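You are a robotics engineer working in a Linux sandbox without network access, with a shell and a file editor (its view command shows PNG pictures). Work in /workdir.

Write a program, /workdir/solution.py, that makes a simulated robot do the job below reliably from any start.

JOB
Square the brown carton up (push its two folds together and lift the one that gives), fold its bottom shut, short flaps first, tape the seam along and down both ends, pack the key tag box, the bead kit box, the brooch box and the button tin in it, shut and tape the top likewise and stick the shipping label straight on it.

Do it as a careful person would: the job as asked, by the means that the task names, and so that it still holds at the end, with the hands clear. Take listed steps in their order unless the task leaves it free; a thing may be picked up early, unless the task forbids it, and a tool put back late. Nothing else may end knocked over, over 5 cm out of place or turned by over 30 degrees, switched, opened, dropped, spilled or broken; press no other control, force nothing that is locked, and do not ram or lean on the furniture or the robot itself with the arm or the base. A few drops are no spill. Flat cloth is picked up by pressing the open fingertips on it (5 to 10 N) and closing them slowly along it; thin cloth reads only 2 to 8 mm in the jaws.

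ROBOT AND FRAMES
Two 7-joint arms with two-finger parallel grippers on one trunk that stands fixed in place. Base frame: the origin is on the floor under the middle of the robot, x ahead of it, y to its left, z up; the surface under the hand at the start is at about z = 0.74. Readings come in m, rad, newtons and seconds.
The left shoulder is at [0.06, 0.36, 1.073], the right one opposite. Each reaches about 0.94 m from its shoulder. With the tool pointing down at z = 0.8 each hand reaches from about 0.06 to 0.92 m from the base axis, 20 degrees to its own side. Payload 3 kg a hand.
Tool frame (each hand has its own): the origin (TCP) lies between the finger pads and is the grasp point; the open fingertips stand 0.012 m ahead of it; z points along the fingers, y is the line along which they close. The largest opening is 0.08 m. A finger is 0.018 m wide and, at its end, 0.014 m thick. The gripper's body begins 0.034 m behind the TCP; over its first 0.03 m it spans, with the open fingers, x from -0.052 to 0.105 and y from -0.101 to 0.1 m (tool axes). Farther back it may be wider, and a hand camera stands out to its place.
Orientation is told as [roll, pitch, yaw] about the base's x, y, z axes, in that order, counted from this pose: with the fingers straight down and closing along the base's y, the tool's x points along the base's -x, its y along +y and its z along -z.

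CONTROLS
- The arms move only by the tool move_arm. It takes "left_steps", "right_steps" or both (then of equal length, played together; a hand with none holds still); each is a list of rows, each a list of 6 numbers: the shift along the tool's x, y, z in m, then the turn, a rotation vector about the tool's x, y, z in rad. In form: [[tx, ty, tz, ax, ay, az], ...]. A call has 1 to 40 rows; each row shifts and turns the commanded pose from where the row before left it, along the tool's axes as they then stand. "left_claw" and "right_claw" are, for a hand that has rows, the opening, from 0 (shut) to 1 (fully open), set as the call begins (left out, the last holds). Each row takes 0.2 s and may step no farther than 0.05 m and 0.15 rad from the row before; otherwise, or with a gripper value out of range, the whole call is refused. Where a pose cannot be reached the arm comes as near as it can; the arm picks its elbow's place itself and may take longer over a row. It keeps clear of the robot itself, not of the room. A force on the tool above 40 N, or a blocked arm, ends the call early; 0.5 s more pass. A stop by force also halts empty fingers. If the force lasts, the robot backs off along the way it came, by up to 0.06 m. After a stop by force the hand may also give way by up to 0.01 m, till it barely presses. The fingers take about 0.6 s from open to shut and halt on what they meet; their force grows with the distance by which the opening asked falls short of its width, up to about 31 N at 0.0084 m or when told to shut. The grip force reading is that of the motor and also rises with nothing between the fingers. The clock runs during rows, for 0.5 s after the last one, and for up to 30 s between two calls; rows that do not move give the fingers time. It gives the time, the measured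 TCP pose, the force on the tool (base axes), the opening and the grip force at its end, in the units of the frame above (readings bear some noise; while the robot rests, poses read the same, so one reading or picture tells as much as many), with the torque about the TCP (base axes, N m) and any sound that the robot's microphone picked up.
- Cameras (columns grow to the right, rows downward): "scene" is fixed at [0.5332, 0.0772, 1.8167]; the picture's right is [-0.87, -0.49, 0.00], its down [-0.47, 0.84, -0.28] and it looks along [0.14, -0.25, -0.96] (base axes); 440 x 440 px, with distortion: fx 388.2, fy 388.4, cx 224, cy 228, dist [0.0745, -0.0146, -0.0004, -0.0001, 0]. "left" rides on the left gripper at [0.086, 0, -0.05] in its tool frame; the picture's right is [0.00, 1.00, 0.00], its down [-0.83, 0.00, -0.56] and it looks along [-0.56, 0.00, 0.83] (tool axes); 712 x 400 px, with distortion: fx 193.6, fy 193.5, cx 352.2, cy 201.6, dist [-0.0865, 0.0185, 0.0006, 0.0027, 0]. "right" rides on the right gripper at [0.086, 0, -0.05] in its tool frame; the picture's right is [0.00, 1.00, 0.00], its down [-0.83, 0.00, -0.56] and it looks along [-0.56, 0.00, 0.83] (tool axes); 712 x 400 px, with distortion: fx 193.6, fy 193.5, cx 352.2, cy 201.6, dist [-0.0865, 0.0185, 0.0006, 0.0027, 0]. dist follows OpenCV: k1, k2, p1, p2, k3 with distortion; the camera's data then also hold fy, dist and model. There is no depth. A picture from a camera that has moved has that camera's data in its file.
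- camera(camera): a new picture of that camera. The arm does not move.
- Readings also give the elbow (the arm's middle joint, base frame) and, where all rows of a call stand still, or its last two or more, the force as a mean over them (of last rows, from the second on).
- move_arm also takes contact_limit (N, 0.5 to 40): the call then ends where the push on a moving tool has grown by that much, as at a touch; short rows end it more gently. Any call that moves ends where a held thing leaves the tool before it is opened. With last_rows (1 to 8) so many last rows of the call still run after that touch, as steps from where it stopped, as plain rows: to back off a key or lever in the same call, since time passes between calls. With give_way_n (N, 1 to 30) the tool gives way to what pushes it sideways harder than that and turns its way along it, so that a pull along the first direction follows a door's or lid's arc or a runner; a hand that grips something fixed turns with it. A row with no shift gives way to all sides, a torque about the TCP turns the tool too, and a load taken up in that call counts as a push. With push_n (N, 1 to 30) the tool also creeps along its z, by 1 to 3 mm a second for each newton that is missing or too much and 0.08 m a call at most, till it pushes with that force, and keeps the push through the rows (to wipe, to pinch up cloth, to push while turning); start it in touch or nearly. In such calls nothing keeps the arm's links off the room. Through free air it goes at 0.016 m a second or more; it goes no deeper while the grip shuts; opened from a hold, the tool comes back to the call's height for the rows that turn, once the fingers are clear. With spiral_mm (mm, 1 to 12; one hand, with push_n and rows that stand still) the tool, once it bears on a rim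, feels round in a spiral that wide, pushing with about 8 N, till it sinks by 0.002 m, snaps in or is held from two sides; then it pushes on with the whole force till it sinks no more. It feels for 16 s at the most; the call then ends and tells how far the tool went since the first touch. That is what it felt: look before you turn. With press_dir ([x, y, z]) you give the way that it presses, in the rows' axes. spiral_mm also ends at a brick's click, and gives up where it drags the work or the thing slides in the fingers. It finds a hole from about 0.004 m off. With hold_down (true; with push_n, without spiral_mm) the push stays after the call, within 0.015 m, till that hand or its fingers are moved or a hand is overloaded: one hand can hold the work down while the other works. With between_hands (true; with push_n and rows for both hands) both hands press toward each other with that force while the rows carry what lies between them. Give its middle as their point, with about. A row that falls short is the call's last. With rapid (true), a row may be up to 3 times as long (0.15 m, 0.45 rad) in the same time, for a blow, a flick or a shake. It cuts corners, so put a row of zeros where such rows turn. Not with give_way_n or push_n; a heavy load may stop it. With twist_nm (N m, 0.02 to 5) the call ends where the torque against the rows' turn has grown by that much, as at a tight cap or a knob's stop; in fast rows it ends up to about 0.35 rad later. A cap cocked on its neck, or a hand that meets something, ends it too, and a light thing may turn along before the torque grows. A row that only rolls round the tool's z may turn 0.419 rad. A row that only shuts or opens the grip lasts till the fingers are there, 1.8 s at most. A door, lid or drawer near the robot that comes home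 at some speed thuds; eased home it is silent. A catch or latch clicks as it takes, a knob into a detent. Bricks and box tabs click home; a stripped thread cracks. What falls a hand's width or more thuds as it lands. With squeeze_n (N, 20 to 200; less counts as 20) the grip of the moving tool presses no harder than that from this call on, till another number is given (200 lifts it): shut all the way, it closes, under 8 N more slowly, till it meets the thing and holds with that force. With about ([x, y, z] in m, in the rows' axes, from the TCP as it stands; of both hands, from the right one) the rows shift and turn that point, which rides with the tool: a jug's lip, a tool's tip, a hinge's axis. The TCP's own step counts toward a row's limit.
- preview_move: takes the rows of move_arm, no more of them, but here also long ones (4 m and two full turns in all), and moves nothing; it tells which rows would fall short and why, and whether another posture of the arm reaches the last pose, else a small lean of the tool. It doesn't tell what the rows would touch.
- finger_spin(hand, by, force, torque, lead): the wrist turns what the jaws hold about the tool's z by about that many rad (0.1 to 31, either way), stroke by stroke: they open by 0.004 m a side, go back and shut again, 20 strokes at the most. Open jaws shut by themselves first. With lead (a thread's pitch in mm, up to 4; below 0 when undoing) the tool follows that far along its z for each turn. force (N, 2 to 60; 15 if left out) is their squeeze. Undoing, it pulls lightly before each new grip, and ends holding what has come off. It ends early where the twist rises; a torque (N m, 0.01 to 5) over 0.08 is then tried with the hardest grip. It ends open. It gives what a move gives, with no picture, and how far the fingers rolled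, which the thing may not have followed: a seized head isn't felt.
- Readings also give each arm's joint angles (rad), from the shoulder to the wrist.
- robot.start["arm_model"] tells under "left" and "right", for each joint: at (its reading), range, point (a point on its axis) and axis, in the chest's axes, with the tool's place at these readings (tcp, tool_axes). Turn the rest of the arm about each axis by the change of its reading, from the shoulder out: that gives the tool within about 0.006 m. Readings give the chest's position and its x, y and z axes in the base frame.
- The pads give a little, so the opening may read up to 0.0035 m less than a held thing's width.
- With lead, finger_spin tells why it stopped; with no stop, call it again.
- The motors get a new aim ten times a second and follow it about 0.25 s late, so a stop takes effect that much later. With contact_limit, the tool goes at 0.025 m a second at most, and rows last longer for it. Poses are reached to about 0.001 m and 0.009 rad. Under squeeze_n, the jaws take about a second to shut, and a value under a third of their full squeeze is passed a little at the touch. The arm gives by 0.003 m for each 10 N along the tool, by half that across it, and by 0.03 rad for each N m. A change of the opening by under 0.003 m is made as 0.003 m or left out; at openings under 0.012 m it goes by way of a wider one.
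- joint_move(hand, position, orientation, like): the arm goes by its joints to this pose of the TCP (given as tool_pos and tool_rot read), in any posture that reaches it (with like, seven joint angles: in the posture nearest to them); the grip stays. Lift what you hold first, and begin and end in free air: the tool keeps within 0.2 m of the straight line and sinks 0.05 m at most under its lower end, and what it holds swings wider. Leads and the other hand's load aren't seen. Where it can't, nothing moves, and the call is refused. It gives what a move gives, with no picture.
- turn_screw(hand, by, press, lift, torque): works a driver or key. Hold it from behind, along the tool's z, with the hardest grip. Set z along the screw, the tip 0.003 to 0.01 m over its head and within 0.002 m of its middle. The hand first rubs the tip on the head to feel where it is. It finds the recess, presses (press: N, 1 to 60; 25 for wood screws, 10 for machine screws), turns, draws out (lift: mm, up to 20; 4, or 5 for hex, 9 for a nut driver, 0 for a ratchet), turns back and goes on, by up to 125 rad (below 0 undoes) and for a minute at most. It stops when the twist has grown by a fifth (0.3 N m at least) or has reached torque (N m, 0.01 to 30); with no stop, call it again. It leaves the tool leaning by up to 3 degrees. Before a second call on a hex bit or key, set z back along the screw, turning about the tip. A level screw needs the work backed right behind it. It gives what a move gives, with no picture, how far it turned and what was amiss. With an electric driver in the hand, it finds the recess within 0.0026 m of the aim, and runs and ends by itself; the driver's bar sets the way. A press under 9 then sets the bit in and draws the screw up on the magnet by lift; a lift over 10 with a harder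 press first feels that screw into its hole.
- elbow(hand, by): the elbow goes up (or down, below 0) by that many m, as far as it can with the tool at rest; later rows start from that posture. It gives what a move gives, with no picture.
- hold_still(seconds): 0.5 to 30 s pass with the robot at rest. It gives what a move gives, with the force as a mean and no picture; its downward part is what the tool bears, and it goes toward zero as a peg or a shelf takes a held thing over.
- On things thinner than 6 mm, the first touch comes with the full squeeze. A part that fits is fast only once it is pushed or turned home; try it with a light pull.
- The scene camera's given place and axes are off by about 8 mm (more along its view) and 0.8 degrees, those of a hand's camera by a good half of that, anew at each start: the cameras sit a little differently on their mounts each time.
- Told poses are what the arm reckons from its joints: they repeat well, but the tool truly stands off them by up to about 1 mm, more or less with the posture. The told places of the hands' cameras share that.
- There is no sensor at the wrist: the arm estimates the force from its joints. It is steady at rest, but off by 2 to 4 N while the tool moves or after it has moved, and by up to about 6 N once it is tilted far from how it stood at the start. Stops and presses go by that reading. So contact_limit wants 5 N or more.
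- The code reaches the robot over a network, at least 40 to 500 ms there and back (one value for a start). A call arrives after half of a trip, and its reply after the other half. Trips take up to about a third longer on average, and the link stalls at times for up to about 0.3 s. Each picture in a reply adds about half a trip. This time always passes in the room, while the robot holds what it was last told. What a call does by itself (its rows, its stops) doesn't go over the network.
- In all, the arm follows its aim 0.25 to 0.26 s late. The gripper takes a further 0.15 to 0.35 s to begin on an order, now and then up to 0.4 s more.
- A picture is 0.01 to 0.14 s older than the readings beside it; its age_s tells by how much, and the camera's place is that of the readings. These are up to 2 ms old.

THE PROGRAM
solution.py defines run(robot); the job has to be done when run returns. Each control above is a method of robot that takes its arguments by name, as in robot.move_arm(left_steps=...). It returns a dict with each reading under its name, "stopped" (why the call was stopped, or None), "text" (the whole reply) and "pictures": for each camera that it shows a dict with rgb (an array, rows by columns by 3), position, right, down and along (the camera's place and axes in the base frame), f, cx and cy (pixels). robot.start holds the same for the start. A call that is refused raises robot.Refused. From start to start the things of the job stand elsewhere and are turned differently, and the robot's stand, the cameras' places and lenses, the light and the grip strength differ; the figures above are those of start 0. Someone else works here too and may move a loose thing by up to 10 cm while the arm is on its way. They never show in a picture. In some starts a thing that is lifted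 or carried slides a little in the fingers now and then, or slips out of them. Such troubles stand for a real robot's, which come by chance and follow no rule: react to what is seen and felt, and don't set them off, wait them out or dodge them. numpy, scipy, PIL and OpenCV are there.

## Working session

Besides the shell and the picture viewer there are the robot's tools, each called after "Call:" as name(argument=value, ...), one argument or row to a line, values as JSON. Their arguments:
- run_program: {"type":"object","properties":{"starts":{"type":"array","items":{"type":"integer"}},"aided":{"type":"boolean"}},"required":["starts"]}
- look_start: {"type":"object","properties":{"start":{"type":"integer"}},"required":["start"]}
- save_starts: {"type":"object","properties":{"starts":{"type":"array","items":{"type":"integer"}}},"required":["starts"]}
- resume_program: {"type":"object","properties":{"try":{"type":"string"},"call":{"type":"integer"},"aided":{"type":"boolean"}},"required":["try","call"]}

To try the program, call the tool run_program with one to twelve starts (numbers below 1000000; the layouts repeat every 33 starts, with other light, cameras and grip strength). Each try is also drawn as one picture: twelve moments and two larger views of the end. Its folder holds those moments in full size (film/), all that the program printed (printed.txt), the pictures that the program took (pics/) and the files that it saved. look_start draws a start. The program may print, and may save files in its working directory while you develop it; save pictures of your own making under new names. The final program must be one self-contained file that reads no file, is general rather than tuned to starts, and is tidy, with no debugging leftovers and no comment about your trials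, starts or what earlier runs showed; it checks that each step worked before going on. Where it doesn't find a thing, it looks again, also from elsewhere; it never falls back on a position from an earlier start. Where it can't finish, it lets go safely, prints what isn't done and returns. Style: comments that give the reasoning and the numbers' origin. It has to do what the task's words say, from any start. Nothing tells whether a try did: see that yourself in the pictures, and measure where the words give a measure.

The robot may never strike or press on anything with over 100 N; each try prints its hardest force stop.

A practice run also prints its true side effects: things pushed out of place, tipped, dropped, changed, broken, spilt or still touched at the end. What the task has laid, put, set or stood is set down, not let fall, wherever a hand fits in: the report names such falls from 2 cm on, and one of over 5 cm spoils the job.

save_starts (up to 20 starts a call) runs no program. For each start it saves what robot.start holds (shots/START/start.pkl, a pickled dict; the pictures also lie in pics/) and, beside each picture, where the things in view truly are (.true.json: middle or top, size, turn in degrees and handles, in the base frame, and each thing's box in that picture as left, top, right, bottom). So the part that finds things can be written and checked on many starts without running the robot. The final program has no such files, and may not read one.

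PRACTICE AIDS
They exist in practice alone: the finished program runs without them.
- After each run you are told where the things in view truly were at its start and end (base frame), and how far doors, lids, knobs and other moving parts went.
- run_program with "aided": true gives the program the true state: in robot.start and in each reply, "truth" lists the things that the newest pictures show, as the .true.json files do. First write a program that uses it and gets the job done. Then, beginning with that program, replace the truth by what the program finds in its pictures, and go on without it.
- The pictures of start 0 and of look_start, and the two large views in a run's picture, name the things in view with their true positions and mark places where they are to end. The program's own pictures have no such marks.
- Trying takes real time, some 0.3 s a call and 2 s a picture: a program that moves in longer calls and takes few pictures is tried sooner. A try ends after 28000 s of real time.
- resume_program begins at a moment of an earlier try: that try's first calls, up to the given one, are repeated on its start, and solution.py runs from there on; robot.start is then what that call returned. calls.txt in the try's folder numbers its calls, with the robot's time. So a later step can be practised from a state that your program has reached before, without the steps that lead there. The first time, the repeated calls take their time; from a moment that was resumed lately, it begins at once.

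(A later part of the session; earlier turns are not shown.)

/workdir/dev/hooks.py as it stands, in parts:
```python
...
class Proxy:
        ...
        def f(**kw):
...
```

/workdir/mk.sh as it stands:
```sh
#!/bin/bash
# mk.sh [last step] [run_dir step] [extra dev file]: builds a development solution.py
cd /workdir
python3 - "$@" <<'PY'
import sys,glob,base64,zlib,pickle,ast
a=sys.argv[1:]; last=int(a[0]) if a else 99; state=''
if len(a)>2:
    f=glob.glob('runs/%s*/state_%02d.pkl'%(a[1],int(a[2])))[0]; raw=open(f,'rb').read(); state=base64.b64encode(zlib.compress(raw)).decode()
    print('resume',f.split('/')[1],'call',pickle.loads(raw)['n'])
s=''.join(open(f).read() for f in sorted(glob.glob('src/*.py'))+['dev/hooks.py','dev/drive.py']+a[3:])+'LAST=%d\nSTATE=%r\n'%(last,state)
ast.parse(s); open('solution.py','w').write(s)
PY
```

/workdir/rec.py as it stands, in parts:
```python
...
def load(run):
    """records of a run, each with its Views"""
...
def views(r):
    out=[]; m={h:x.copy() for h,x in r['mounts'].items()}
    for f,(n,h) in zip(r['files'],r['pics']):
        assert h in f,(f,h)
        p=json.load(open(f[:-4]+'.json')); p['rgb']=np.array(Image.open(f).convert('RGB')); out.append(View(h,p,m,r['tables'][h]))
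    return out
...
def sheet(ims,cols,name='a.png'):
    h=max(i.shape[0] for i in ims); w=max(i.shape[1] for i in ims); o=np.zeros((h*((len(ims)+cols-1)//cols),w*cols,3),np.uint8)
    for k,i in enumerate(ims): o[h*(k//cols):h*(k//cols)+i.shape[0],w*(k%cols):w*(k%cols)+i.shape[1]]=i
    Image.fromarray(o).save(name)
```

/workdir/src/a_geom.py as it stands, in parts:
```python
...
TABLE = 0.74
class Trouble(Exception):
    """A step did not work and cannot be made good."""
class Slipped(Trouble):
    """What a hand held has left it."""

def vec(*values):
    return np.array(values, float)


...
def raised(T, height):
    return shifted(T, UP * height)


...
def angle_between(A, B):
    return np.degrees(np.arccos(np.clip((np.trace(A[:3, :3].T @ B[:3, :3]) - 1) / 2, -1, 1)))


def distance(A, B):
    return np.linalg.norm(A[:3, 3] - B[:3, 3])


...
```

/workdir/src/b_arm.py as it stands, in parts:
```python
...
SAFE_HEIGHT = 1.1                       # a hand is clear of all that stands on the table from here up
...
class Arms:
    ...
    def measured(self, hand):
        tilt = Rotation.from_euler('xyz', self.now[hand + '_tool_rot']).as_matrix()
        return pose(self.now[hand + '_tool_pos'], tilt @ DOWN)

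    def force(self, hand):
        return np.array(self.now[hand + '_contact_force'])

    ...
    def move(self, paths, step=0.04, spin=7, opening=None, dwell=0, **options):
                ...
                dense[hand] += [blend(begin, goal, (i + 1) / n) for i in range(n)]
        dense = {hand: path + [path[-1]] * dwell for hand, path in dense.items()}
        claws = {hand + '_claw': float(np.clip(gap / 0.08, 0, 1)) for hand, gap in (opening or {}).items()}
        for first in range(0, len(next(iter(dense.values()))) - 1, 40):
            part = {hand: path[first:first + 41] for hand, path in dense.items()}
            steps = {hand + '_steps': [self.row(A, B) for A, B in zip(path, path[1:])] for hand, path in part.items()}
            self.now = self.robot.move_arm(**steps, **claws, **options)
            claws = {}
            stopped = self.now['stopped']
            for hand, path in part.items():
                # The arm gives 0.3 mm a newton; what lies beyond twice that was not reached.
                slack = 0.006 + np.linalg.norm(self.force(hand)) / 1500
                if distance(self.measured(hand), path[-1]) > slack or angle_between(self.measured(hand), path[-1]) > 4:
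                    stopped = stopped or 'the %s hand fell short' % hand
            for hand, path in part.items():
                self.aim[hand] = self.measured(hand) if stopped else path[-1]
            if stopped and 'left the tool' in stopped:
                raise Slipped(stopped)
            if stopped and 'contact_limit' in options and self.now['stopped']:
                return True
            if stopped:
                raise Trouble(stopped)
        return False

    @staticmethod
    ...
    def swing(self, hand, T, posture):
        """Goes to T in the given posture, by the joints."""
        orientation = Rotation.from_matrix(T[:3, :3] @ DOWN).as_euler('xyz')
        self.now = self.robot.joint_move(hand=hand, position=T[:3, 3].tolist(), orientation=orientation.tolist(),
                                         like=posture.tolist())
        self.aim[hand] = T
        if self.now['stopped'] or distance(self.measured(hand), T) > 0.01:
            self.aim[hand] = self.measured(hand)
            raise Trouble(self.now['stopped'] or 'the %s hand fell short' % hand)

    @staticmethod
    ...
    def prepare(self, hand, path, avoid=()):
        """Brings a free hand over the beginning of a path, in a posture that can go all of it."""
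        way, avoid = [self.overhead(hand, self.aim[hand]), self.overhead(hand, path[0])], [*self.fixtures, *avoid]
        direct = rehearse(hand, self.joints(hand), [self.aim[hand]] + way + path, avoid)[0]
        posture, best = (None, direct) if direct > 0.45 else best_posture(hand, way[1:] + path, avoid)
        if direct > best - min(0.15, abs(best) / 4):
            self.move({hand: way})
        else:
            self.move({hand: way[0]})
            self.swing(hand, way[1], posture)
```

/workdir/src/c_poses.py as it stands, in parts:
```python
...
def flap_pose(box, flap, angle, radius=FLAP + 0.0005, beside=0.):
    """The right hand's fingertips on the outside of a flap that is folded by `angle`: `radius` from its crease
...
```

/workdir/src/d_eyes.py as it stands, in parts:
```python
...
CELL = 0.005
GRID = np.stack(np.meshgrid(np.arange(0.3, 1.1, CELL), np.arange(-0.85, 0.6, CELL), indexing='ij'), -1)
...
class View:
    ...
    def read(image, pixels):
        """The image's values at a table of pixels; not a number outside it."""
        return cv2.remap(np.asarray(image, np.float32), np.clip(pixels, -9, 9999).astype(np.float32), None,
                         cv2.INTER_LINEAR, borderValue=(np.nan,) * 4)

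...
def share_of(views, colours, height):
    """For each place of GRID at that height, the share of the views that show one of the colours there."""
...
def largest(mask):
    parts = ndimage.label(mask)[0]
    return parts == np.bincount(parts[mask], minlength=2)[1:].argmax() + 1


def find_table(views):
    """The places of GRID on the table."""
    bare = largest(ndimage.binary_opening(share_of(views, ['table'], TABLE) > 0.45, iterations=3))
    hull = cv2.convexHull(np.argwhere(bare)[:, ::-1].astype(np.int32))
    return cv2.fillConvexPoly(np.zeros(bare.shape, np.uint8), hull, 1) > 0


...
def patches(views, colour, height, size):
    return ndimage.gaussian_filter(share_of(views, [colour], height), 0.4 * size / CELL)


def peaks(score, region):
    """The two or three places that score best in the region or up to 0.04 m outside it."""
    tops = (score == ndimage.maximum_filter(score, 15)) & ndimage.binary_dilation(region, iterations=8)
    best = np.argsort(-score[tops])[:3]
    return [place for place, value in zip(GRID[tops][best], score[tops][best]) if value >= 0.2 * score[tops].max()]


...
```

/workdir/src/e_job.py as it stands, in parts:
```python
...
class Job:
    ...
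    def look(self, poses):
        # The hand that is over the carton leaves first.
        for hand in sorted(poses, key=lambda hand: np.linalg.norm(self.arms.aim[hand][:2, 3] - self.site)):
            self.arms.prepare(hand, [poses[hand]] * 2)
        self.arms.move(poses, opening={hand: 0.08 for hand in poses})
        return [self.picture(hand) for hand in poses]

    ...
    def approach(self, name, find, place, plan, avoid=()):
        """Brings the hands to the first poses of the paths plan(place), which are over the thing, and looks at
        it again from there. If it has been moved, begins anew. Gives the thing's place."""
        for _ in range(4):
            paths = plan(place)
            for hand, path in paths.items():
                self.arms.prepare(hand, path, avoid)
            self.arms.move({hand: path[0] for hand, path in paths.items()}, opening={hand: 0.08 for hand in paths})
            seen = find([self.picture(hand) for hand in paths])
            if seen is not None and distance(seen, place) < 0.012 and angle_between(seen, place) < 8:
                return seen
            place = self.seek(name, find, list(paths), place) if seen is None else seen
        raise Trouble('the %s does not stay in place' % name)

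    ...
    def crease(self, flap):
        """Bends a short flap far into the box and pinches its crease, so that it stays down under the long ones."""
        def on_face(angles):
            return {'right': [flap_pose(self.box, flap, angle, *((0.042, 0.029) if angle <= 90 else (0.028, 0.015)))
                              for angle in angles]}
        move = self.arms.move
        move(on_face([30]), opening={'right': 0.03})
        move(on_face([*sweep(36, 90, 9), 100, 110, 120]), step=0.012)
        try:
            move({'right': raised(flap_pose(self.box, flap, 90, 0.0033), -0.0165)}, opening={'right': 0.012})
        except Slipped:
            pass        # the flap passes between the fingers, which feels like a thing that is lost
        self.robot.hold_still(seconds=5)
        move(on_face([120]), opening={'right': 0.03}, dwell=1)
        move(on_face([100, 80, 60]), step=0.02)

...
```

```bash
cd /workdir && cat rec.py kk.py; cat tmp/r2.py | head -40; sed -n 60,70p runs/106_start18/calls.txt | cut -c1-250
```

```text
exec(open('/workdir/kk.py').read())
import pickle,sys,json,re
from PIL import Image
def load(run):
    """records of a run, each with its Views"""
    d=glob.glob('/workdir/runs/%s'%run)[0]; R=pickle.load(open(d+'/record.pkl','rb'))
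    files=sorted(glob.glob(d+'/pics/*.png'),key=lambda f:int(f.split('/')[-1].split('_')[0]))
    later=[f for f in files if not f.split('/')[-1].startswith('000')]
    order=sorted({p for r in R for p in r['pics'] if p[0]})
    name={}
    for r in R:
        for p,k in zip(r['pics'],r.get('ordinals',[])): 
            if p[0]: name[p]=later[k]
    for k,p in enumerate(order): name.setdefault(p,later[k] if k<len(later) else None)
    cache={}
    for r in R:
        r['files']=[name[p] if p[0] else d+'/pics/000_%s.png'%p[1] for p in r['pics']]
    return R
def views(r):
    out=[]; m={h:x.copy() for h,x in r['mounts'].items()}
    for f,(n,h) in zip(r['files'],r['pics']):
        assert h in f,(f,h)
        p=json.load(open(f[:-4]+'.json')); p['rgb']=np.array(Image.open(f).convert('RGB')); out.append(View(h,p,m,r['tables'][h]))
    return out
def overlay(v,ev,solids,pad=25,scale=4):
    uv=v.pixels(np.vstack(solids)); x0,y0=np.maximum(uv.min(0).astype(int)-pad,0); x1,y1=np.minimum(uv.max(0).astype(int)+pad,(712,400))
    b=cv2.applyColorMap(np.clip(ev*200,0,255).astype(np.uint8),cv2.COLORMAP_TURBO)[y0:y1,x0:x1,::-1] if ev.ndim==2 else ev[y0:y1,x0:x1]
    b=cv2.resize(b,None,fx=scale,fy=scale,interpolation=0)
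    for p in v.pixels(v.outline(solids)[0]@np.vstack(solids)): cv2.circle(b,tuple(((p+0.5-(x0,y0))*scale).astype(int)),2 if scale>2 else 1,(255,255,255),-1)
    return b
def sheet(ims,cols,name='a.png'):
    h=max(i.shape[0] for i in ims); w=max(i.shape[1] for i in ims); o=np.zeros((h*((len(ims)+cols-1)//cols),w*cols,3),np.uint8)
    for k,i in enumerate(ims): o[h*(k//cols):h*(k//cols)+i.shape[0],w*(k%cols):w*(k%cols)+i.shape[1]]=i
    Image.fromarray(o).save(name)
import os,glob; os.chdir('/workdir/tmp')
for f in sorted(glob.glob('/workdir/src/[a-z]_*.py')): exec(compile(open(f).read(),f,'exec'))
np.set_printoptions(precision=3,suppress=True,linewidth=170)
def show(h,q,path,every=4):
    tr=list(follow(h,q,path))
    for Q,P,F in tr[::every]+tr[-1:]: print(Q[0],'E',P[0,3],'W',P[0,4],'%.2f@%d'%(F.min(),F.argmin()+1))
exec(open('/workdir/rec.py').read())
import time
SUP=[0]; _f=fit
def fit(*a,**k):
    r=_f(*a,**k); SUP[0]=r[1]; return r
def err(F,c,yaw,per):
    return 'NONE s%.2f'%SUP[0] if F is None else '%.1f %.1f %.1f s%.2f'%(*(1000*(F[:2,3]-c[:2])),wrap(heading(F[:3,0])-yaw,per),SUP[0])
pat=sys.argv[1]
for run in sys.argv[2:]:
  for d in sorted(glob.glob('/workdir/runs/'+run)):
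    R=load(d.split('/')[-1]); out=[]; V0=views(R[0]); M=V0[0].mounts
    for h in HANDS: M[h]=np.r_[camera_shift([v for v in V0 if v.hand==h]),0,0,0]
    table=find_table(V0); find_flat(V0,table,True); print([np.round(m*(1e3,1e3,1e3,57.3,57.3,57.3),2) for m in M.values()],[np.round(np.r_[at(F,(-.15,0,-.2))[:2],h[1]],3) for F,h in find_leaflet(V0,table)])
    for i,r in enumerate(R):
        n=r['name']
        if not re.search(pat,n) or n=='find_carton': continue
        r['mounts']=M; V=views(r); T=r['truth']; a=r['args'][0]; t0=time.time()
        F=globals()[n](V,table,*a)
        key={'find_flat':'brown carton','find_gun':'red tape gun','find_label':'shipping label'}.get(n) or a[0]
        if key not in T: out.append('%d %s no truth'%(i,key)); continue
        c,y,per=np.array(T[key]['centre']),T[key]['yaw'],360
        if n=='find_flat': c=at(level(*c,y),(0.075,0,0))
        if n=='find_label' or 'broo' in key: y+=90
        if n=='find_good': per=1e-3 if 'tin' in key else 180
        out.append('%d %s(%d) %s'%(i,key.split()[-2][:4],len(V),err(F,c,y,per)))
    print(d.split('/')[-1],' | '.join(out))
60 122.5 s camera
61 122.7 s camera
62 125.4 s move_arm
63 127.2 s move_arm
64 134.3 s move_arm
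65 135.7 s move_arm
66 135.9 s camera
67 136.1 s camera
68 136.4 s camera
```

View /workdir/runs/106_start18/film.png

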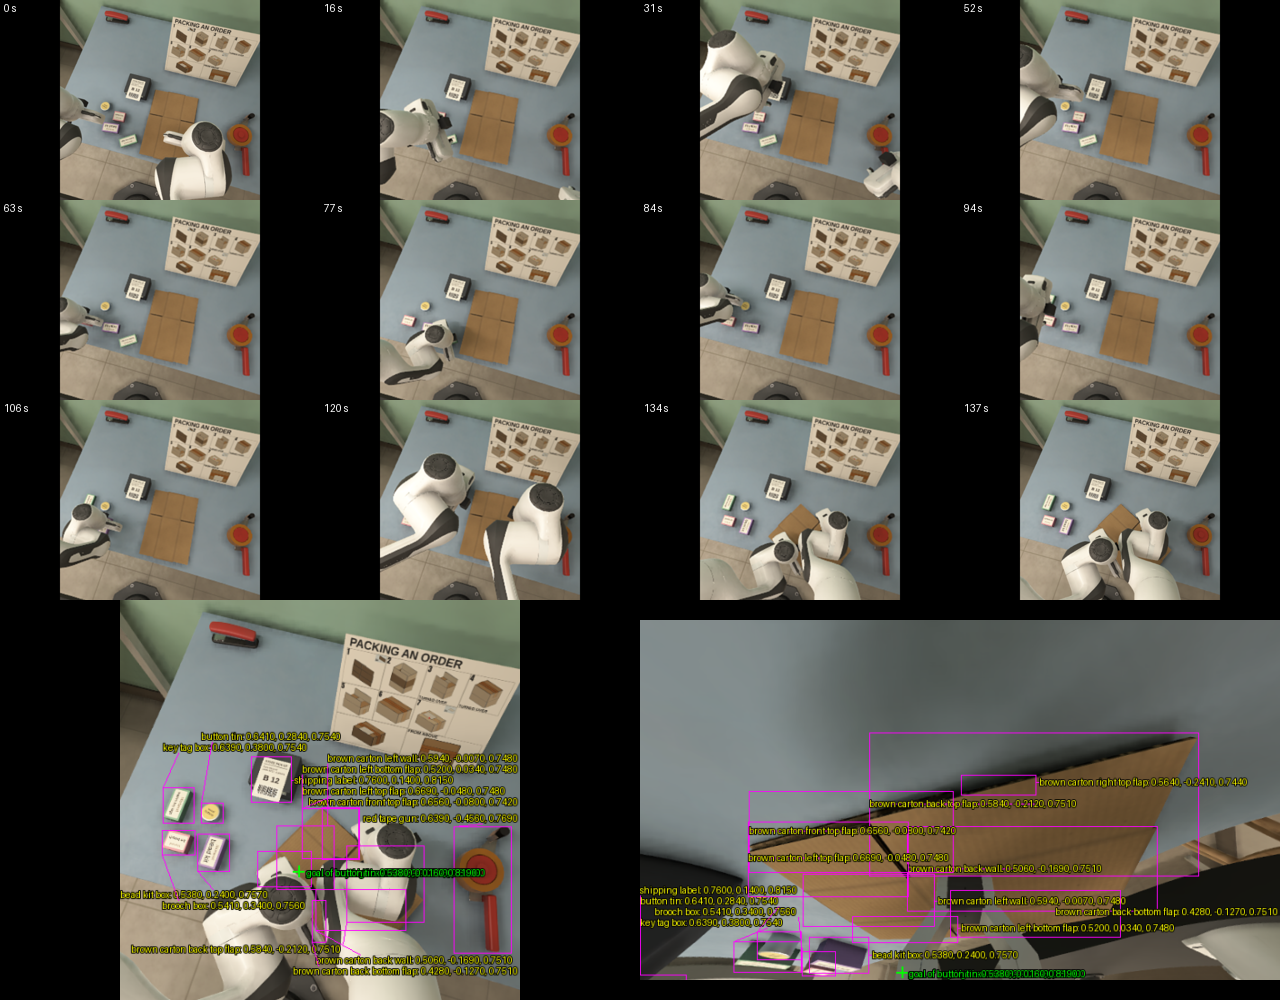

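```bash
cd /workdir && cat > tmp/r3.py <<'EOF'
exec(open('/workdir/rec.py').read())
R=load('106_start22'); r=[r for r in R if r['name']=='find_gun'][0]; V=views(r)
table=find_table(V)
o=patches(V,'orange',TABLE+.04,.11); rd=patches(V,'red',TABLE+.055,.07)
sc=o*rd; print(sc.max(),GRID[np.unravel_index(sc.argmax(),sc.shape)],o.max(),rd.max(),peaks(sc,table))
ims=[np.dstack([np.clip(x*255/max(x.max(),1e-6),0,255)]*3).astype(np.uint8)[::-1,::-1] for x in (table*1.,o,rd,share_of(V,['table'],TABLE))]
ims+=[cv2.resize(np.array(Image.open(f).convert('RGB')),(290,163)) for f in r['files']]
sheet(ims,4)
EOF
python3 tmp/r3.py
```

```text
0.15327240199408754 [ 0.69 -0.59] 0.2808221885926078 0.5626973606988585 [array([ 0.385, -0.35 ]), array([ 0.385, -0.345]), array([ 0.385, -0.34 ])]
```

View /workdir/tmp/a.png

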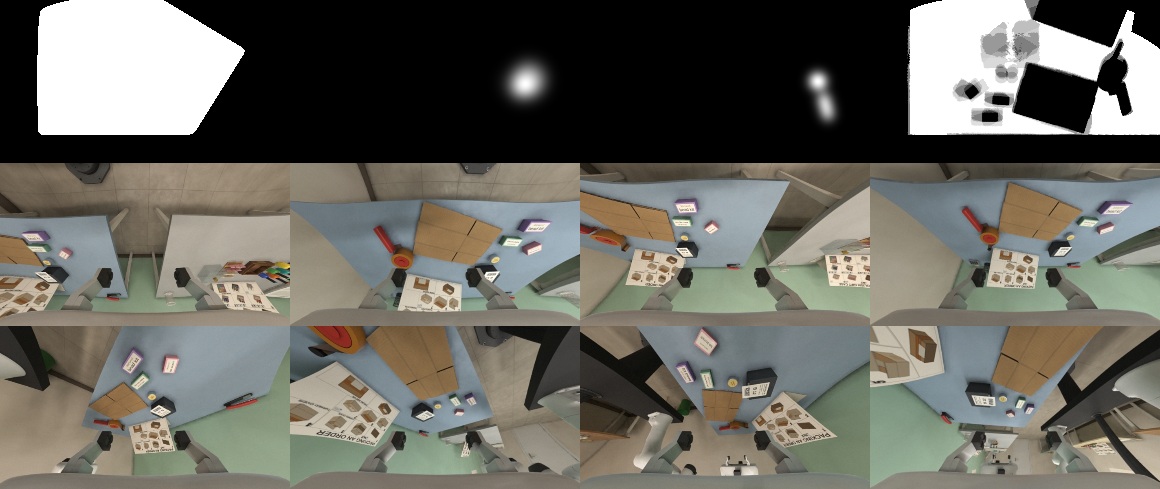

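```bash
cd /workdir && python3 - <<'EOF'
def sub(p,a,b):
    s=open(p).read(); assert s.count(a)==1,(p,a,s.count(a)); open(p,'w').write(s.replace(a,b))
sub('src/d_eyes.py','''    """The places of GRID on the table."""
    bare = largest(ndimage.binary_opening(share_of(views, ['table'], TABLE) > 0.45, iterations=3))
''','''    """The places of GRID on the table. What lies on it may cut its bare surface into several parts."""
    parts = ndimage.label(ndimage.binary_opening(share_of(views, ['table'], TABLE) > 0.45, iterations=3))[0]
    bare = (parts > 0) & (np.bincount(parts.ravel())[parts] * CELL ** 2 > 0.015)
''')
sub('src/e_job.py','''            return {'right': [flap_pose(self.box, flap, angle, *((0.042, 0.029) if angle <= 90 else (0.028, 0.015)))
                              for angle in angles]}
        move = self.arms.move
        move(on_face([30]), opening={'right': 0.03})
''','''            # The inner finger presses, first with its outer edge and then with its inner one; the other passes the wall.
            return {'right': [flap_pose(self.box, flap, angle, *((0.042, 0.036) if angle <= 90 else (0.028, 0.022)))
                              for angle in angles]}
        move = self.arms.move
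        move(on_face([30]), opening={'right': 0.044})
''')
sub('src/e_job.py','''move(on_face([120]), opening={'right': 0.03}, dwell=1)''','''move(on_face([120]), opening={'right': 0.044}, dwell=1)''')
sub('src/e_job.py','''        # The hand that is over the carton leaves first.
        for hand in sorted(poses, key=lambda hand: np.linalg.norm(self.arms.aim[hand][:2, 3] - self.site)):
            self.arms.prepare(hand, [poses[hand]] * 2)
''','''        self.arms.prepare_all({hand: [T] * 2 for hand, T in poses.items()}, self.site)
''')
sub('src/e_job.py','''            for hand, path in paths.items():
                self.arms.prepare(hand, path, avoid)
            self.arms.move({hand: path[0]''','''            self.arms.prepare_all(paths, self.site, avoid)
            self.arms.move({hand: path[0]''')
sub('src/a_geom.py','''def vec(''','''class Hindered(Trouble):
    """A hand has stopped short of its aim without touching anything, as it does before the other arm."""


def vec(''')
sub('src/b_arm.py','''            stopped = self.now['stopped']
            for hand, path in part.items():
                # The arm gives 0.3 mm a newton; what lies beyond twice that was not reached.
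                slack = 0.006 + np.linalg.norm(self.force(hand)) / 1500
                if distance(self.measured(hand), path[-1]) > slack or angle_between(self.measured(hand), path[-1]) > 4:
                    stopped = stopped or 'the %s hand fell short' % hand
            for hand, path in part.items():
                self.aim[hand] = self.measured(hand) if stopped else path[-1]
            if stopped and 'left the tool' in stopped:
                raise Slipped(stopped)
            if stopped and 'contact_limit' in options and self.now['stopped']:
                return True
            if stopped:
                raise Trouble(stopped)
        return False
''','''            if self.arrive({hand: path[-1] for hand, path in part.items()}, 'contact_limit' in options):
                return True
        return False

    def arrive(self, goals, touch=False):
        """Takes note of how a move ended. Gives whether it was by a touch, and raises what else has stopped it."""
        stopped = self.now['stopped']
        # The arm gives 0.3 mm a newton; what lies beyond twice that was not reached.
        short = [hand for hand, T in goals.items() if angle_between(self.measured(hand), T) > 4
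                 or distance(self.measured(hand), T) > 0.006 + np.linalg.norm(self.force(hand)) / 1500]
        self.aim.update({hand: self.measured(hand) if stopped or short else T for hand, T in goals.items()})
        if stopped and 'left the tool' in stopped:
            raise Slipped('what was held has left the hand')
        if stopped and not touch:
            raise Trouble(stopped)
        if short and not stopped:
            raise Hindered('the %s hand fell short' % short[0])
        return bool(stopped)
''')
sub('src/b_arm.py','''        self.now = self.robot.joint_move(hand=hand, position=T[:3, 3].tolist(), orientation=orientation.tolist(),
                                         like=posture.tolist())
        self.aim[hand] = T
        if self.now['stopped'] or distance(self.measured(hand), T) > 0.01:
            self.aim[hand] = self.measured(hand)
            raise Trouble(self.now['stopped'] or 'the %s hand fell short' % hand)
''','''        try:
            self.now = self.robot.joint_move(hand=hand, position=T[:3, 3].tolist(), orientation=orientation.tolist(),
                                             like=posture.tolist())
        except self.robot.Refused:
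            raise Hindered('the %s arm finds no way' % hand)
        self.arrive({hand: T})
''')
sub('src/b_arm.py','''            self.swing(hand, way[1], posture)
''','''            self.swing(hand, way[1], posture)

    def prepare_all(self, paths, middle, avoid=()):
        """Prepares the hands in turn, first the one nearest to the middle; one that is hindered waits for the other."""
        waiting = sorted(paths, key=lambda hand: np.linalg.norm(self.aim[hand][:2, 3] - middle))
        if len(waiting) == 2 and max(self.aim[hand][2, 3] for hand in waiting) < SAFE_HEIGHT - 0.1:
            self.move({hand: raised(self.aim[hand], 0.1) for hand in waiting})      # one may be under the other's arm
        while waiting:
            hand = waiting.pop(0)
            try:
                self.prepare(hand, paths[hand], avoid)
            except Hindered:
                if not waiting:
                    raise
                self.prepare(waiting[0], paths[waiting.pop()], avoid)
                self.prepare(hand, paths[hand], avoid)
''')
EOF
grep -n "prepare(waiting" src/b_arm.py
```

```text
228:                self.prepare(waiting[0], paths[waiting.pop()], avoid)
```

```bash
cd /workdir && cat > ed.py <<'EOF'
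def sub(p,a,b):
    p='/workdir/src/'+[f for f in __import__('os').listdir('/workdir/src') if f.startswith(p)][0]
    s=open(p).read(); assert s.count(a)==1,(p,a[:80],s.count(a)); open(p,'w').write(s.replace(a,b))
def between(p,a,b,new):
    """replaces from the start of a up to the start of b"""
    p='/workdir/src/'+[f for f in __import__('os').listdir('/workdir/src') if f.startswith(p)][0]
    s=open(p).read(); assert s.count(a)==1,(p,a[:80],s.count(a)); i=s.index(a); j=s.index(b,i) if b else len(s); open(p,'w').write(s[:i]+new+s[j:])
EOF
python3 - <<'EOF'
exec(open('/workdir/ed.py').read())
between('b','    def prepare_all(',None,'''    def prepare_all(self, paths, middle, avoid=()):
        """Prepares the hands in turn, first the one nearest to the middle, unless the other arm is in its way."""
        order = sorted(paths, key=lambda hand: np.linalg.norm(self.aim[hand][:2, 3] - middle))
        try:
            for hand in order:
                self.prepare(hand, paths[hand], avoid)
        except Hindered:
            for hand in order[::-1]:
                self.prepare(hand, paths[hand], avoid)


''')
EOF
./mk.sh
```

```text
(no output)
```

Call:
run_program(
  starts=[9,18,19,22],
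  aided=true,
)

```text
start 9: the program ran to its end; ended at 1800 s after 739 calls; force stops 1, the hardest at 40 N; side effects: none; picture: runs/107_start9/film.png
truly, at the start (base frame, m): brown carton middle [0.622, -0.173, 0.742], turned 17.0 degrees; key tag box middle [0.607, 0.346, 0.754], turned -96.0 degrees; brown carton inside top [0.635, -0.215, 0.818], turned 17.0 degrees; bead kit box middle [0.54, 0.166, 0.757], turned 138.0 degrees; brooch box middle [0.694, 0.132, 0.756], turned 110.0 degrees; button tin middle [0.498, -0.017, 0.754], turned 19.0 degrees; shipping label middle [0.781, 0.131, 0.815], turned -94.0 degrees; brown carton left wall middle [0.589, -0.183, 0.748], turned to 2.0 degrees (shut 90.0, open 0.0); brown carton left bottom flap middle [0.613, -0.264, 0.748], turned to 0.0 degrees (shut 90.0, open 0.0); brown carton left top flap middle [0.564, -0.101, 0.748], turned to 0.0 degrees (shut 90.0, open 0.0); brown carton front bottom flap middle [0.648, -0.258, 0.742], turned to 0.0 degrees (shut 90.0, open 0.0); brown carton front top flap middle [0.597, -0.088, 0.742], turned to 0.0 degrees (shut 90.0, open 0.0); label feeder middle [0.807, 0.129, 0.777], turned -94.0 degrees; brown carton back top flap middle [0.741, -0.045, 0.751], turned to 0.0 degrees (shut 90.0, open 0.0); brown carton back wall middle [0.766, -0.13, 0.751], turned to 178.0 degrees (shut 90.0, open 0.0); red tape gun middle [0.641, -0.468, 0.769], turned 16.0 degrees
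truly, at the end (base frame, m): brown carton middle [0.626, -0.076, 0.792], turned -39.0 degrees; shipping label middle [0.561, -0.168, 0.845], turned -129.0 degrees
truly, parts that move: brown carton left wall turns from 90 (shut) to 0 (open) degrees: 2 at the start, 2 to 135 on the way, 89.7 at the end; brown carton left bottom flap turns from 90 (shut) to 0 (open) degrees: 0 at the start, 0 to 153.6 on the way, 89.7 at the end; brown carton left top flap turns from 90 (shut) to 0 (open) degrees: 0 at the start, 0 to 145.3 on the way, 89.9 at the end; brown carton front bottom flap turns from 90 (shut) to 0 (open) degrees: 0 at the start, 0 to 90.3 on the way, 90 at the end; brown carton front top flap turns from 90 (shut) to 0 (open) degrees: 0 at the start, -126.7 to 90.4 on the way, 90.2 at the end; brown carton back top flap turns from 90 (shut) to 0 (open) degrees: 0 at the start, -1.1 to 90.3 on the way, 90.2 at the end; brown carton back wall turns from 90 (shut) to 0 (open) degrees: 178 at the start, 45 to 178 on the way, 90.3 at the end; brown carton right top flap turns from 90 (shut) to 0 (open) degrees: -0 at the start, -0.5 to 148.7 on the way, 89.9 at the end

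start 18: the program ran to its end; ended at 436 s after 206 calls; force stops 0; side effects: none; picture: runs/107_start18/film.png
truly, at the start (base frame, m): key tag box middle [0.496, 0.105, 0.754], turned 123.0 degrees; brown carton inside top [0.709, -0.038, 0.818], turned -177.0 degrees; bead kit box middle [0.536, 0.214, 0.757], turned 97.0 degrees; brooch box middle [0.605, 0.191, 0.756], turned 95.0 degrees; button tin middle [0.641, 0.284, 0.754], turned -106.0 degrees; shipping label middle [0.76, 0.14, 0.815], turned -90.0 degrees; brown carton back top flap middle [0.566, -0.178, 0.751], turned to 0.0 degrees (shut 90.0, open 0.0); brown carton back wall middle [0.562, -0.089, 0.751], turned to 178.0 degrees (shut 90.0, open 0.0); brown carton back bottom flap middle [0.557, 0.0, 0.751], turned to 0.0 degrees (shut 90.0, open 0.0); brown carton right bottom flap middle [0.522, -0.006, 0.744], turned to -0.0 degrees (shut 90.0, open 0.0); brown carton front top flap middle [0.715, -0.171, 0.742], turned to 0.0 degrees (shut 90.0, open 0.0); label feeder middle [0.786, 0.14, 0.777], turned -90.0 degrees; brown carton left top flap middle [0.75, -0.165, 0.748], turned to 0.0 degrees (shut 90.0, open 0.0); brown carton left wall middle [0.746, -0.08, 0.748], turned to 2.0 degrees (shut 90.0, open 0.0); brown carton front bottom flap middle [0.707, 0.007, 0.742], turned to 0.0 degrees (shut 90.0, open 0.0); red tape gun middle [0.639, -0.456, 0.769], turned 10.0 degrees
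truly, at the end (base frame, m): brown carton middle [0.479, -0.142, 0.866], turned -54.0 degrees; key tag box middle [0.639, 0.38, 0.754], turned 180.0 degrees; brown carton inside top [0.541, -0.097, 0.911], turned -54.0 degrees; bead kit box middle [0.54, 0.24, 0.757], turned -180.0 degrees; brooch box middle [0.541, 0.34, 0.756], turned 90.0 degrees; button tin middle [0.641, 0.284, 0.754], turned -106.0 degrees; shipping label middle [0.76, 0.14, 0.815], turned -90.0 degrees; red tape gun middle [0.66, -0.466, 0.769], turned 3.0 degrees; brown carton right wall middle [0.606, -0.187, 0.866], turned to 90.5 degrees (shut 90.0, open 0.0); brown carton right bottom flap middle [0.583, -0.156, 0.915], turned to 88.1 degrees (shut 90.0, open 0.0); brown carton front bottom flap middle [0.5, -0.126, 0.944], turned to 44.8 degrees (shut 90.0, open 0.0); brown carton right top flap middle [0.606, -0.187, 0.782], turned to -0.0 degrees (shut 90.0, open 0.0); brown carton back bottom flap middle [0.58, -0.066, 0.944], turned to 44.8 degrees (shut 90.0, open 0.0); brown carton front top flap middle [0.479, -0.141, 0.778], turned to 1.2 degrees (shut 90.0, open 0.0)
truly, parts that move: brown carton back top flap turns from 90 (shut) to 0 (open) degrees: 0 at the start, 0 to 1.8 on the way, 0.3 at the end; brown carton back wall turns from 90 (shut) to 0 (open) degrees: 178 at the start, 45 to 178 on the way, 89.5 at the end; brown carton back bottom flap turns from 90 (shut) to 0 (open) degrees: 0 at the start, -0.6 to 90.3 on the way, 44.8 at the end; brown carton right bottom flap turns from 90 (shut) to 0 (open) degrees: -0 at the start, -0.1 to 147.9 on the way, 88.1 at the end; brown carton front top flap turns from 90 (shut) to 0 (open) degrees: 0 at the start, 0 to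 2.2 on the way, 1.2 at the end; brown carton left top flap turns from 90 (shut) to 0 (open) degrees: 0 at the start, 0 to 0 on the way, 0 at the end; brown carton left wall turns from 90 (shut) to 0 (open) degrees: 2 at the start, 2 to 135 on the way, 90.5 at the end; brown carton front bottom flap turns from 90 (shut) to 0 (open) degrees: 0 at the start, 0 to 90.4 on the way, 44.8 at the end
FAILED taping the bottom Slipped('what was held has left the hand')

start 19: the program ran to its end; ended at 245 s after 120 calls; force stops 0; side effects: none; picture: runs/107_start19/film.png
truly, at the start (base frame, m): brown carton middle [0.616, -0.253, 0.742], turned -77.0 degrees; key tag box middle [0.531, -0.008, 0.754], turned -65.0 degrees; brown carton inside top [0.572, -0.263, 0.818], turned -77.0 degrees; bead kit box middle [0.541, 0.203, 0.757], turned -135.0 degrees; brooch box middle [0.617, 0.103, 0.756], turned -2.0 degrees; button tin middle [0.64, -0.046, 0.754], turned -79.0 degrees; shipping label middle [0.82, -0.062, 0.815], turned -71.0 degrees; brown carton left bottom flap middle [0.525, -0.238, 0.748], turned to 0.0 degrees (shut 90.0, open 0.0); brown carton front bottom flap middle [0.529, -0.273, 0.742], turned to 0.0 degrees (shut 90.0, open 0.0); brown carton back bottom flap middle [0.563, -0.419, 0.751], turned to 0.0 degrees (shut 90.0, open 0.0); brown carton left wall middle [0.608, -0.219, 0.748], turned to 2.0 degrees (shut 90.0, open 0.0); brown carton back wall middle [0.65, -0.399, 0.751], turned to 178.0 degrees (shut 90.0, open 0.0); label feeder middle [0.844, -0.053, 0.777], turned -71.0 degrees; brown carton left top flap middle [0.69, -0.199, 0.748], turned to 0.0 degrees (shut 90.0, open 0.0); brown carton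 front top flap middle [0.702, -0.233, 0.742], turned to 0.0 degrees (shut 90.0, open 0.0); brown carton back top flap middle [0.736, -0.378, 0.751], turned to 0.0 degrees (shut 90.0, open 0.0)
truly, at the end (base frame, m): key tag box middle [0.662, 0.24, 0.754], turned 0.0 degrees; brown carton inside top [0.561, -0.037, 0.818], turned -90.0 degrees; bead kit box middle [0.54, 0.24, 0.757], turned 180.0 degrees; brooch box middle [0.779, 0.219, 0.756], turned -90.0 degrees; button tin middle [0.782, 0.12, 0.754], turned -81.0 degrees; shipping label middle [0.82, -0.062, 0.815], turned -71.0 degrees; brown carton left top flap middle [0.691, -0.002, 0.748], turned to 0.0 degrees (shut 90.0, open 0.0); label feeder middle [0.844, -0.053, 0.777], turned -71.0 degrees; brown carton front top flap middle [0.695, -0.037, 0.742], turned to 0.0 degrees (shut 90.0, open 0.0); brown carton left wall middle [0.606, -0.002, 0.748], turned to 2.0 degrees (shut 90.0, open 0.0); brown carton left bottom flap middle [0.521, -0.001, 0.748], turned to 0.0 degrees (shut 90.0, open 0.0); brown carton front bottom flap middle [0.517, -0.036, 0.742], turned to 0.1 degrees (shut 90.0, open 0.0); brown carton back top flap middle [0.695, -0.187, 0.751], turned to 0.0 degrees (shut 90.0, open 0.0); brown carton back wall middle [0.606, -0.187, 0.751], turned to 178.0 degrees (shut 90.0, open 0.0); brown carton back bottom flap middle [0.517, -0.186, 0.751], turned to 0.0 degrees (shut 90.0, open 0.0); stapler arm middle [1.205, 0.259, 0.781], turned to -0.0 degrees (shut 0.0, open 9.0)
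truly, parts that move: brown carton left bottom flap turns from 90 (shut) to 0 (open) degrees: 0 at the start, 0 to 0 on the way, 0 at the end; brown carton front bottom flap turns from 90 (shut) to 0 (open) degrees: 0 at the start, 0 to 0.1 on the way, 0.1 at the end; brown carton back bottom flap turns from 90 (shut) to 0 (open) degrees: 0 at the start, 0 to 0 on the way, 0 at the end; brown carton left wall turns from 90 (shut) to 0 (open) degrees: 2 at the start, 2 to 2 on the way, 2 at the end; brown carton back wall turns from 90 (shut) to 0 (open) degrees: 178 at the start, 178 to 178 on the way, 178 at the end; brown carton left top flap turns from 90 (shut) to 0 (open) degrees: 0 at the start, 0 to 0 on the way, 0 at the end; brown carton front top flap turns from 90 (shut) to 0 (open) degrees: 0 at the start, 0 to 0 on the way, 0 at the end; brown carton back top flap turns from 90 (shut) to 0 (open) degrees: 0 at the start, 0 to 0 on the way, 0 at the end
FAILED making room Trouble('the flat carton does not come to its place')

start 22: the program ran to its end; ended at 169 s after 78 calls; force stops 0; side effects: none; picture: runs/107_start22/film.png
truly, at the start (base frame, m): brown carton middle [0.625, -0.259, 0.742], turned -107.0 degrees; key tag box middle [0.592, -0.057, 0.754], turned -94.0 degrees; brown carton inside top [0.582, -0.246, 0.818], turned -107.0 degrees; bead kit box middle [0.511, -0.003, 0.757], turned 90.0 degrees; brooch box middle [0.635, 0.088, 0.756], turned 129.0 degrees; button tin middle [0.708, -0.091, 0.754], turned 103.0 degrees; shipping label middle [0.803, -0.114, 0.815], turned -88.0 degrees; brown carton back bottom flap middle [0.496, -0.377, 0.751], turned to 0.0 degrees (shut 90.0, open 0.0);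 brown carton back wall middle [0.581, -0.402, 0.751], turned to 178.0 degrees (shut 90.0, open 0.0); brown carton back top flap middle [0.666, -0.428, 0.751], turned to 0.0 degrees (shut 90.0, open 0.0); brown carton front bottom flap middle [0.54, -0.233, 0.742], turned to 0.0 degrees (shut 90.0, open 0.0); red tape gun middle [0.658, -0.61, 0.769], turned 15.0 degrees; brown carton left bottom flap middle [0.554, -0.201, 0.748], turned to 0.0 degrees (shut 90.0, open 0.0); brown carton left wall middle [0.635, -0.225, 0.748], turned to 2.0 degrees (shut 90.0, open 0.0); brown carton front top flap middle [0.71, -0.285, 0.742], turned to 0.0 degrees (shut 90.0, open 0.0); brown carton left top flap middle [0.716, -0.25, 0.748], turned to 0.0 degrees (shut 90.0, open 0.0)
truly, at the end (base frame, m): brown carton middle [0.625, -0.259, 0.742], turned -107.0 degrees; key tag box middle [0.782, 0.1, 0.754], turned 180.0 degrees; brown carton inside top [0.582, -0.246, 0.818], turned -107.0 degrees; bead kit box middle [0.519, 0.24, 0.757], turned 180.0 degrees; brooch box middle [0.68, 0.2, 0.756], turned 90.0 degrees; button tin middle [0.779, 0.2, 0.754], turned 103.0 degrees; shipping label middle [0.803, -0.114, 0.815], turned -88.0 degrees; brown carton back wall middle [0.581, -0.402, 0.751], turned to 178.0 degrees (shut 90.0, open 0.0); brown carton back top flap middle [0.666, -0.428, 0.751], turned to 0.0 degrees (shut 90.0, open 0.0); brown carton back bottom flap middle [0.496, -0.377, 0.751], turned to 0.0 degrees (shut 90.0, open 0.0); red tape gun middle [0.658, -0.61, 0.769], turned 15.0 degrees; brown carton front top flap middle [0.71, -0.285, 0.742], turned to 0.0 degrees (shut 90.0, open 0.0); brown carton left wall middle [0.635, -0.225, 0.748],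 turned to 2.0 degrees (shut 90.0, open 0.0); brown carton left top flap middle [0.716, -0.25, 0.748], turned to 0.0 degrees (shut 90.0, open 0.0); brown carton front bottom flap middle [0.54, -0.233, 0.742], turned to 0.0 degrees (shut 90.0, open 0.0); brown carton left bottom flap middle [0.554, -0.201, 0.748], turned to 0.0 degrees (shut 90.0, open 0.0)
truly, parts that move: brown carton back bottom flap turns from 90 (shut) to 0 (open) degrees: 0 at the start, 0 to 0 on the way, 0 at the end; brown carton back wall turns from 90 (shut) to 0 (open) degrees: 178 at the start, 178 to 178 on the way, 178 at the end; brown carton back top flap turns from 90 (shut) to 0 (open) degrees: 0 at the start, 0 to 0 on the way, 0 at the end; brown carton front bottom flap turns from 90 (shut) to 0 (open) degrees: 0 at the start, 0 to 0 on the way, 0 at the end; brown carton left bottom flap turns from 90 (shut) to 0 (open) degrees: 0 at the start, 0 to 0 on the way, 0 at the end; brown carton left wall turns from 90 (shut) to 0 (open) degrees: 2 at the start, 2 to 2 on the way, 2 at the end; brown carton front top flap turns from 90 (shut) to 0 (open) degrees: 0 at the start, 0 to 0 on the way, 0 at the end; brown carton left top flap turns from 90 (shut) to 0 (open) degrees: 0 at the start, 0 to 0 on the way, 0 at the end
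FAILED making room Hindered('the left arm finds no way')
```

```bash
cd /workdir; grep -E "STEP|FAIL|DONE|>>|REF|NONE" runs/107_start9/log.txt | cut -c1-210 | grep -v "changed by as much"; echo; tail -14 runs/107_start18/log.txt | cut -c1-250; echo; grep -E "SEE.*flat|STEP|>>" runs/107_start19/log.txt | cut -c1-150|grep -v "changed by as much"; echo; tail -9 runs/107_start22/log.txt | cut -c1-300
```

```text
STEP 0 looking at the table call 0 t0 site [0.62 -0.11]
STEP 1 making room call 19 t37 site [0.62 -0.11]
#42 t95  L [0.66 0.24 0.768] F[-1.1 -1.2 -0.7] w0.0473 >> stopped in row 8 (left hand): the force on the tool passed its limit at 40 N (the readings are from after the stop); the commanded pose is now the measu
STEP 2 squaring the carton up call 85 t190 site [0.57 -0.09]
STEP 3 standing it bottom up call 111 t254 site [0.57 -0.09]
STEP 4 folding the bottom call 125 t295 site [0.57 -0.09]
#151 t364  R [0.569 0.018 0.91] F[-1.5 -0.2 -1.4] w0.0124 >> stopped in row 1 (right hand): the held thing left the tool; the commanded pose is now the measured one
STEP 5 taping the bottom call 176 t424 site [0.57 -0.09]
#212 t505  R [0.737 -0.329 0.988] F[2.1 -5.8 -4.3] w0.0219 >> heard: rip, rip
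#218 t516  R [0.66 -0.227 1.104] F[0.7 0.1 4.9] w0.0219 >> heard: rip
#219 t520  R [0.589 -0.135 1.104] F[0.6 -0.6 3.1] w0.0219 >> heard: rip, rip
#220 t523  R [0.635 -0.194 1.201] F[0.2 -0.6 -2.8] w0.0219 >> heard: snap
#300 t708  R [0.744 -0.326 0.988] F[2.1 -5 -5.5] w0.0219 >> heard: rip, rip
#306 t719  R [0.667 -0.223 1.104] F[0.6 -0.6 2.5] w0.0219 >> heard: rip
#307 t723  R [0.598 -0.13 1.103] F[0.4 -1.1 2.1] w0.0219 >> heard: rip, rip
#308 t726  R [0.643 -0.191 1.2] F[-0.2 0 -4.5] w0.0219 >> heard: snap
STEP 6 turning it over call 321 t763 site [0.57 -0.09]
STEP 7 packing call 365 t884 site [0.57 -0.09]
STEP 8 folding the top call 485 t1167 site [0.57 -0.09]
STEP 9 taping the top call 546 t1318 site [0.57 -0.09]
#582 t1405  R [0.746 -0.322 0.868] F[4.3 -5 -4.1] w0.0219 >> heard: rip
#583 t1407  R [0.746 -0.322 0.914] F[3.3 -5.9 -3.7] w0.0219 >> heard: snap, rip, rip
#588 t1418  R [0.669 -0.22 1.03] F[-1 -0.5 0.2] w0.0219 >> heard: rip
#590 t1423  R [0.597 -0.129 1.029] F[-0.6 -1 4.2] w0.0219 >> heard: rip, rip
#591 t1426  R [0.643 -0.188 1.127] F[0 1 -4.9] w0.0219 >> heard: snap
#670 t1613  R [0.746 -0.327 0.868] F[3.5 -3 -3.6] w0.0219 >> heard: rip
#671 t1615  R [0.745 -0.327 0.868] F[4.9 -5.1 -2.8] w0.0219 >> heard: snap, rip
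#672 t1618  R [0.745 -0.327 0.914] F[3.7 -5.2 -5.3] w0.0219 >> heard: snap, rip, rip
#677 t1628  R [0.669 -0.222 1.03] F[-0.1 0 -2.2] w0.0219 >> heard: rip
#679 t1633  R [0.6 -0.129 1.029] F[1.5 -0.6 3] w0.0219 >> heard: rip, rip
#680 t1636  R [0.645 -0.189 1.126] F[-0.3 0.9 -5.7] w0.0219 >> heard: snap
STEP 10 labelling call 693 t1676 site [0.57 -0.09]
DONE t1800

#194 t418  L [0.365 0.34 1.16] F[2.1 -1.5 1.4] w0.0800 
#195 t419  R [0.445 -0.24 1.18] F[-0.9 2.6 -0.9] w0.0800 
#196 t424 joint_move R [0.603 -0.48 1.1] F[-1.1 0.3 -0.1] w0.0800 q[1.22 -0.91 -1.3 2.28 -1 0.84 -2.92] 
#197 t426  R [0.603 -0.479 0.939] F[-1.4 1.7 1.4] w0.0800 
  SEE#198 gun at [0.64 -0.454 11.381] e 0.5 2.2 1.4 s0.82
#199 t428  R [0.603 -0.478 0.829] F[-2.3 0.3 1.2] w0.0499 
#200 t429  R [0.603 -0.478 0.77] F[-4.2 0.2 5.6] w0.0499 
#201 t431  R [0.603 -0.478 0.769] F[-2.6 0.8 5.3] w0.0221 
#202 t432  R [0.603 -0.477 0.799] F[0.5 -0.5 -4] w0.0221 
#203 t435  R [0.619 -0.464 1.05] F[-1.6 0.7 0.3] w0.0000 >> heard: thud | stopped in row 12 (right hand): the held thing left the tool; the commanded pose is now the measured one
FAILED taping the bottom Slipped('what was held has left the hand') arrive:294 < move:282 < take_gun:1392 < tape:1361 < run:1634
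  TRUTH#204  bbf=45 fbf=45 ftf=1 rbf=88 rtf=-0 rw=90 carton [0.479, -0.142, 0.866] yaw -54.0 tilt 90 gun [0.66, -0.466, 0.769] yaw 3.0 tilt 0
  TRUTH#205  bbf=45 fbf=45 ftf=1 rbf=88 rtf=-0 rw=90 carton [0.479, -0.142, 0.866] yaw -54.0 tilt 90 gun [0.66, -0.466, 0.769] yaw 3.0 tilt 0
  TRUTH#206  bbf=45 fbf=45 ftf=1 rbf=88 rtf=-0 rw=90 carton [0.479, -0.142, 0.866] yaw -54.0 tilt 90 gun [0.66, -0.466, 0.769] yaw 3.0 tilt 0

STEP 0 looking at the table call 0 t0 site [0.62 -0.11]
  SEE#19 flat at [0.632 -0.325 -76.711] e -1.2 1.0 0.3 s0.83
STEP 1 making room call 19 t38 site [0.62 -0.11]
  SEE#73 flat at [0.634 -0.324 -77.04] e 1.0 2.2 -0.0 s0.68
  SEE#81 flat at [0.605 -0.11 -89.96] e -1.5 1.5 0.0 s0.81

  REFUSED joint_move it found no way there; nothing moved
#72 t161  R [0.395 -0.54 1.16] F[-0.4 -2.2 -1.4] w0.0801 
#73 t166 joint_move R [0.614 -0.442 1.1] F[-1.4 -0.2 -0.6] w0.0801 q[-1.59 0.46 1.62 1.95 -0.49 1.25 -1.46] 
#74 t167  L [0.754 0.206 1.1] F[0.4 0.3 -2.1] w0.0650 
  REFUSED joint_move it found no way there; nothing moved
FAILED making room Hindered('the left arm finds no way') swing:316 < prepare:344 < prepare_all:354 < approach:977 < drag:1096
  TRUTH#76  bbf=0 btf=0 bw=178 fbf=0 ftf=0 lbf=0 ltf=0 lw=2 carton [0.625, -0.259, 0.742] yaw -107.0 tilt 0 gun [0.658, -0.61, 0.769] yaw 15.0 tilt 0
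  TRUTH#77  bbf=0 btf=0 bw=178 fbf=0 ftf=0 lbf=0 ltf=0 lw=2 carton [0.625, -0.259, 0.742] yaw -107.0 tilt 0 gun [0.658, -0.61, 0.769] yaw 15.0 tilt 0
  TRUTH#78  bbf=0 btf=0 bw=178 fbf=0 ftf=0 lbf=0 ltf=0 lw=2 carton [0.625, -0.259, 0.742] yaw -107.0 tilt 0 gun [0.658, -0.61, 0.769] yaw 15.0 tilt 0
```

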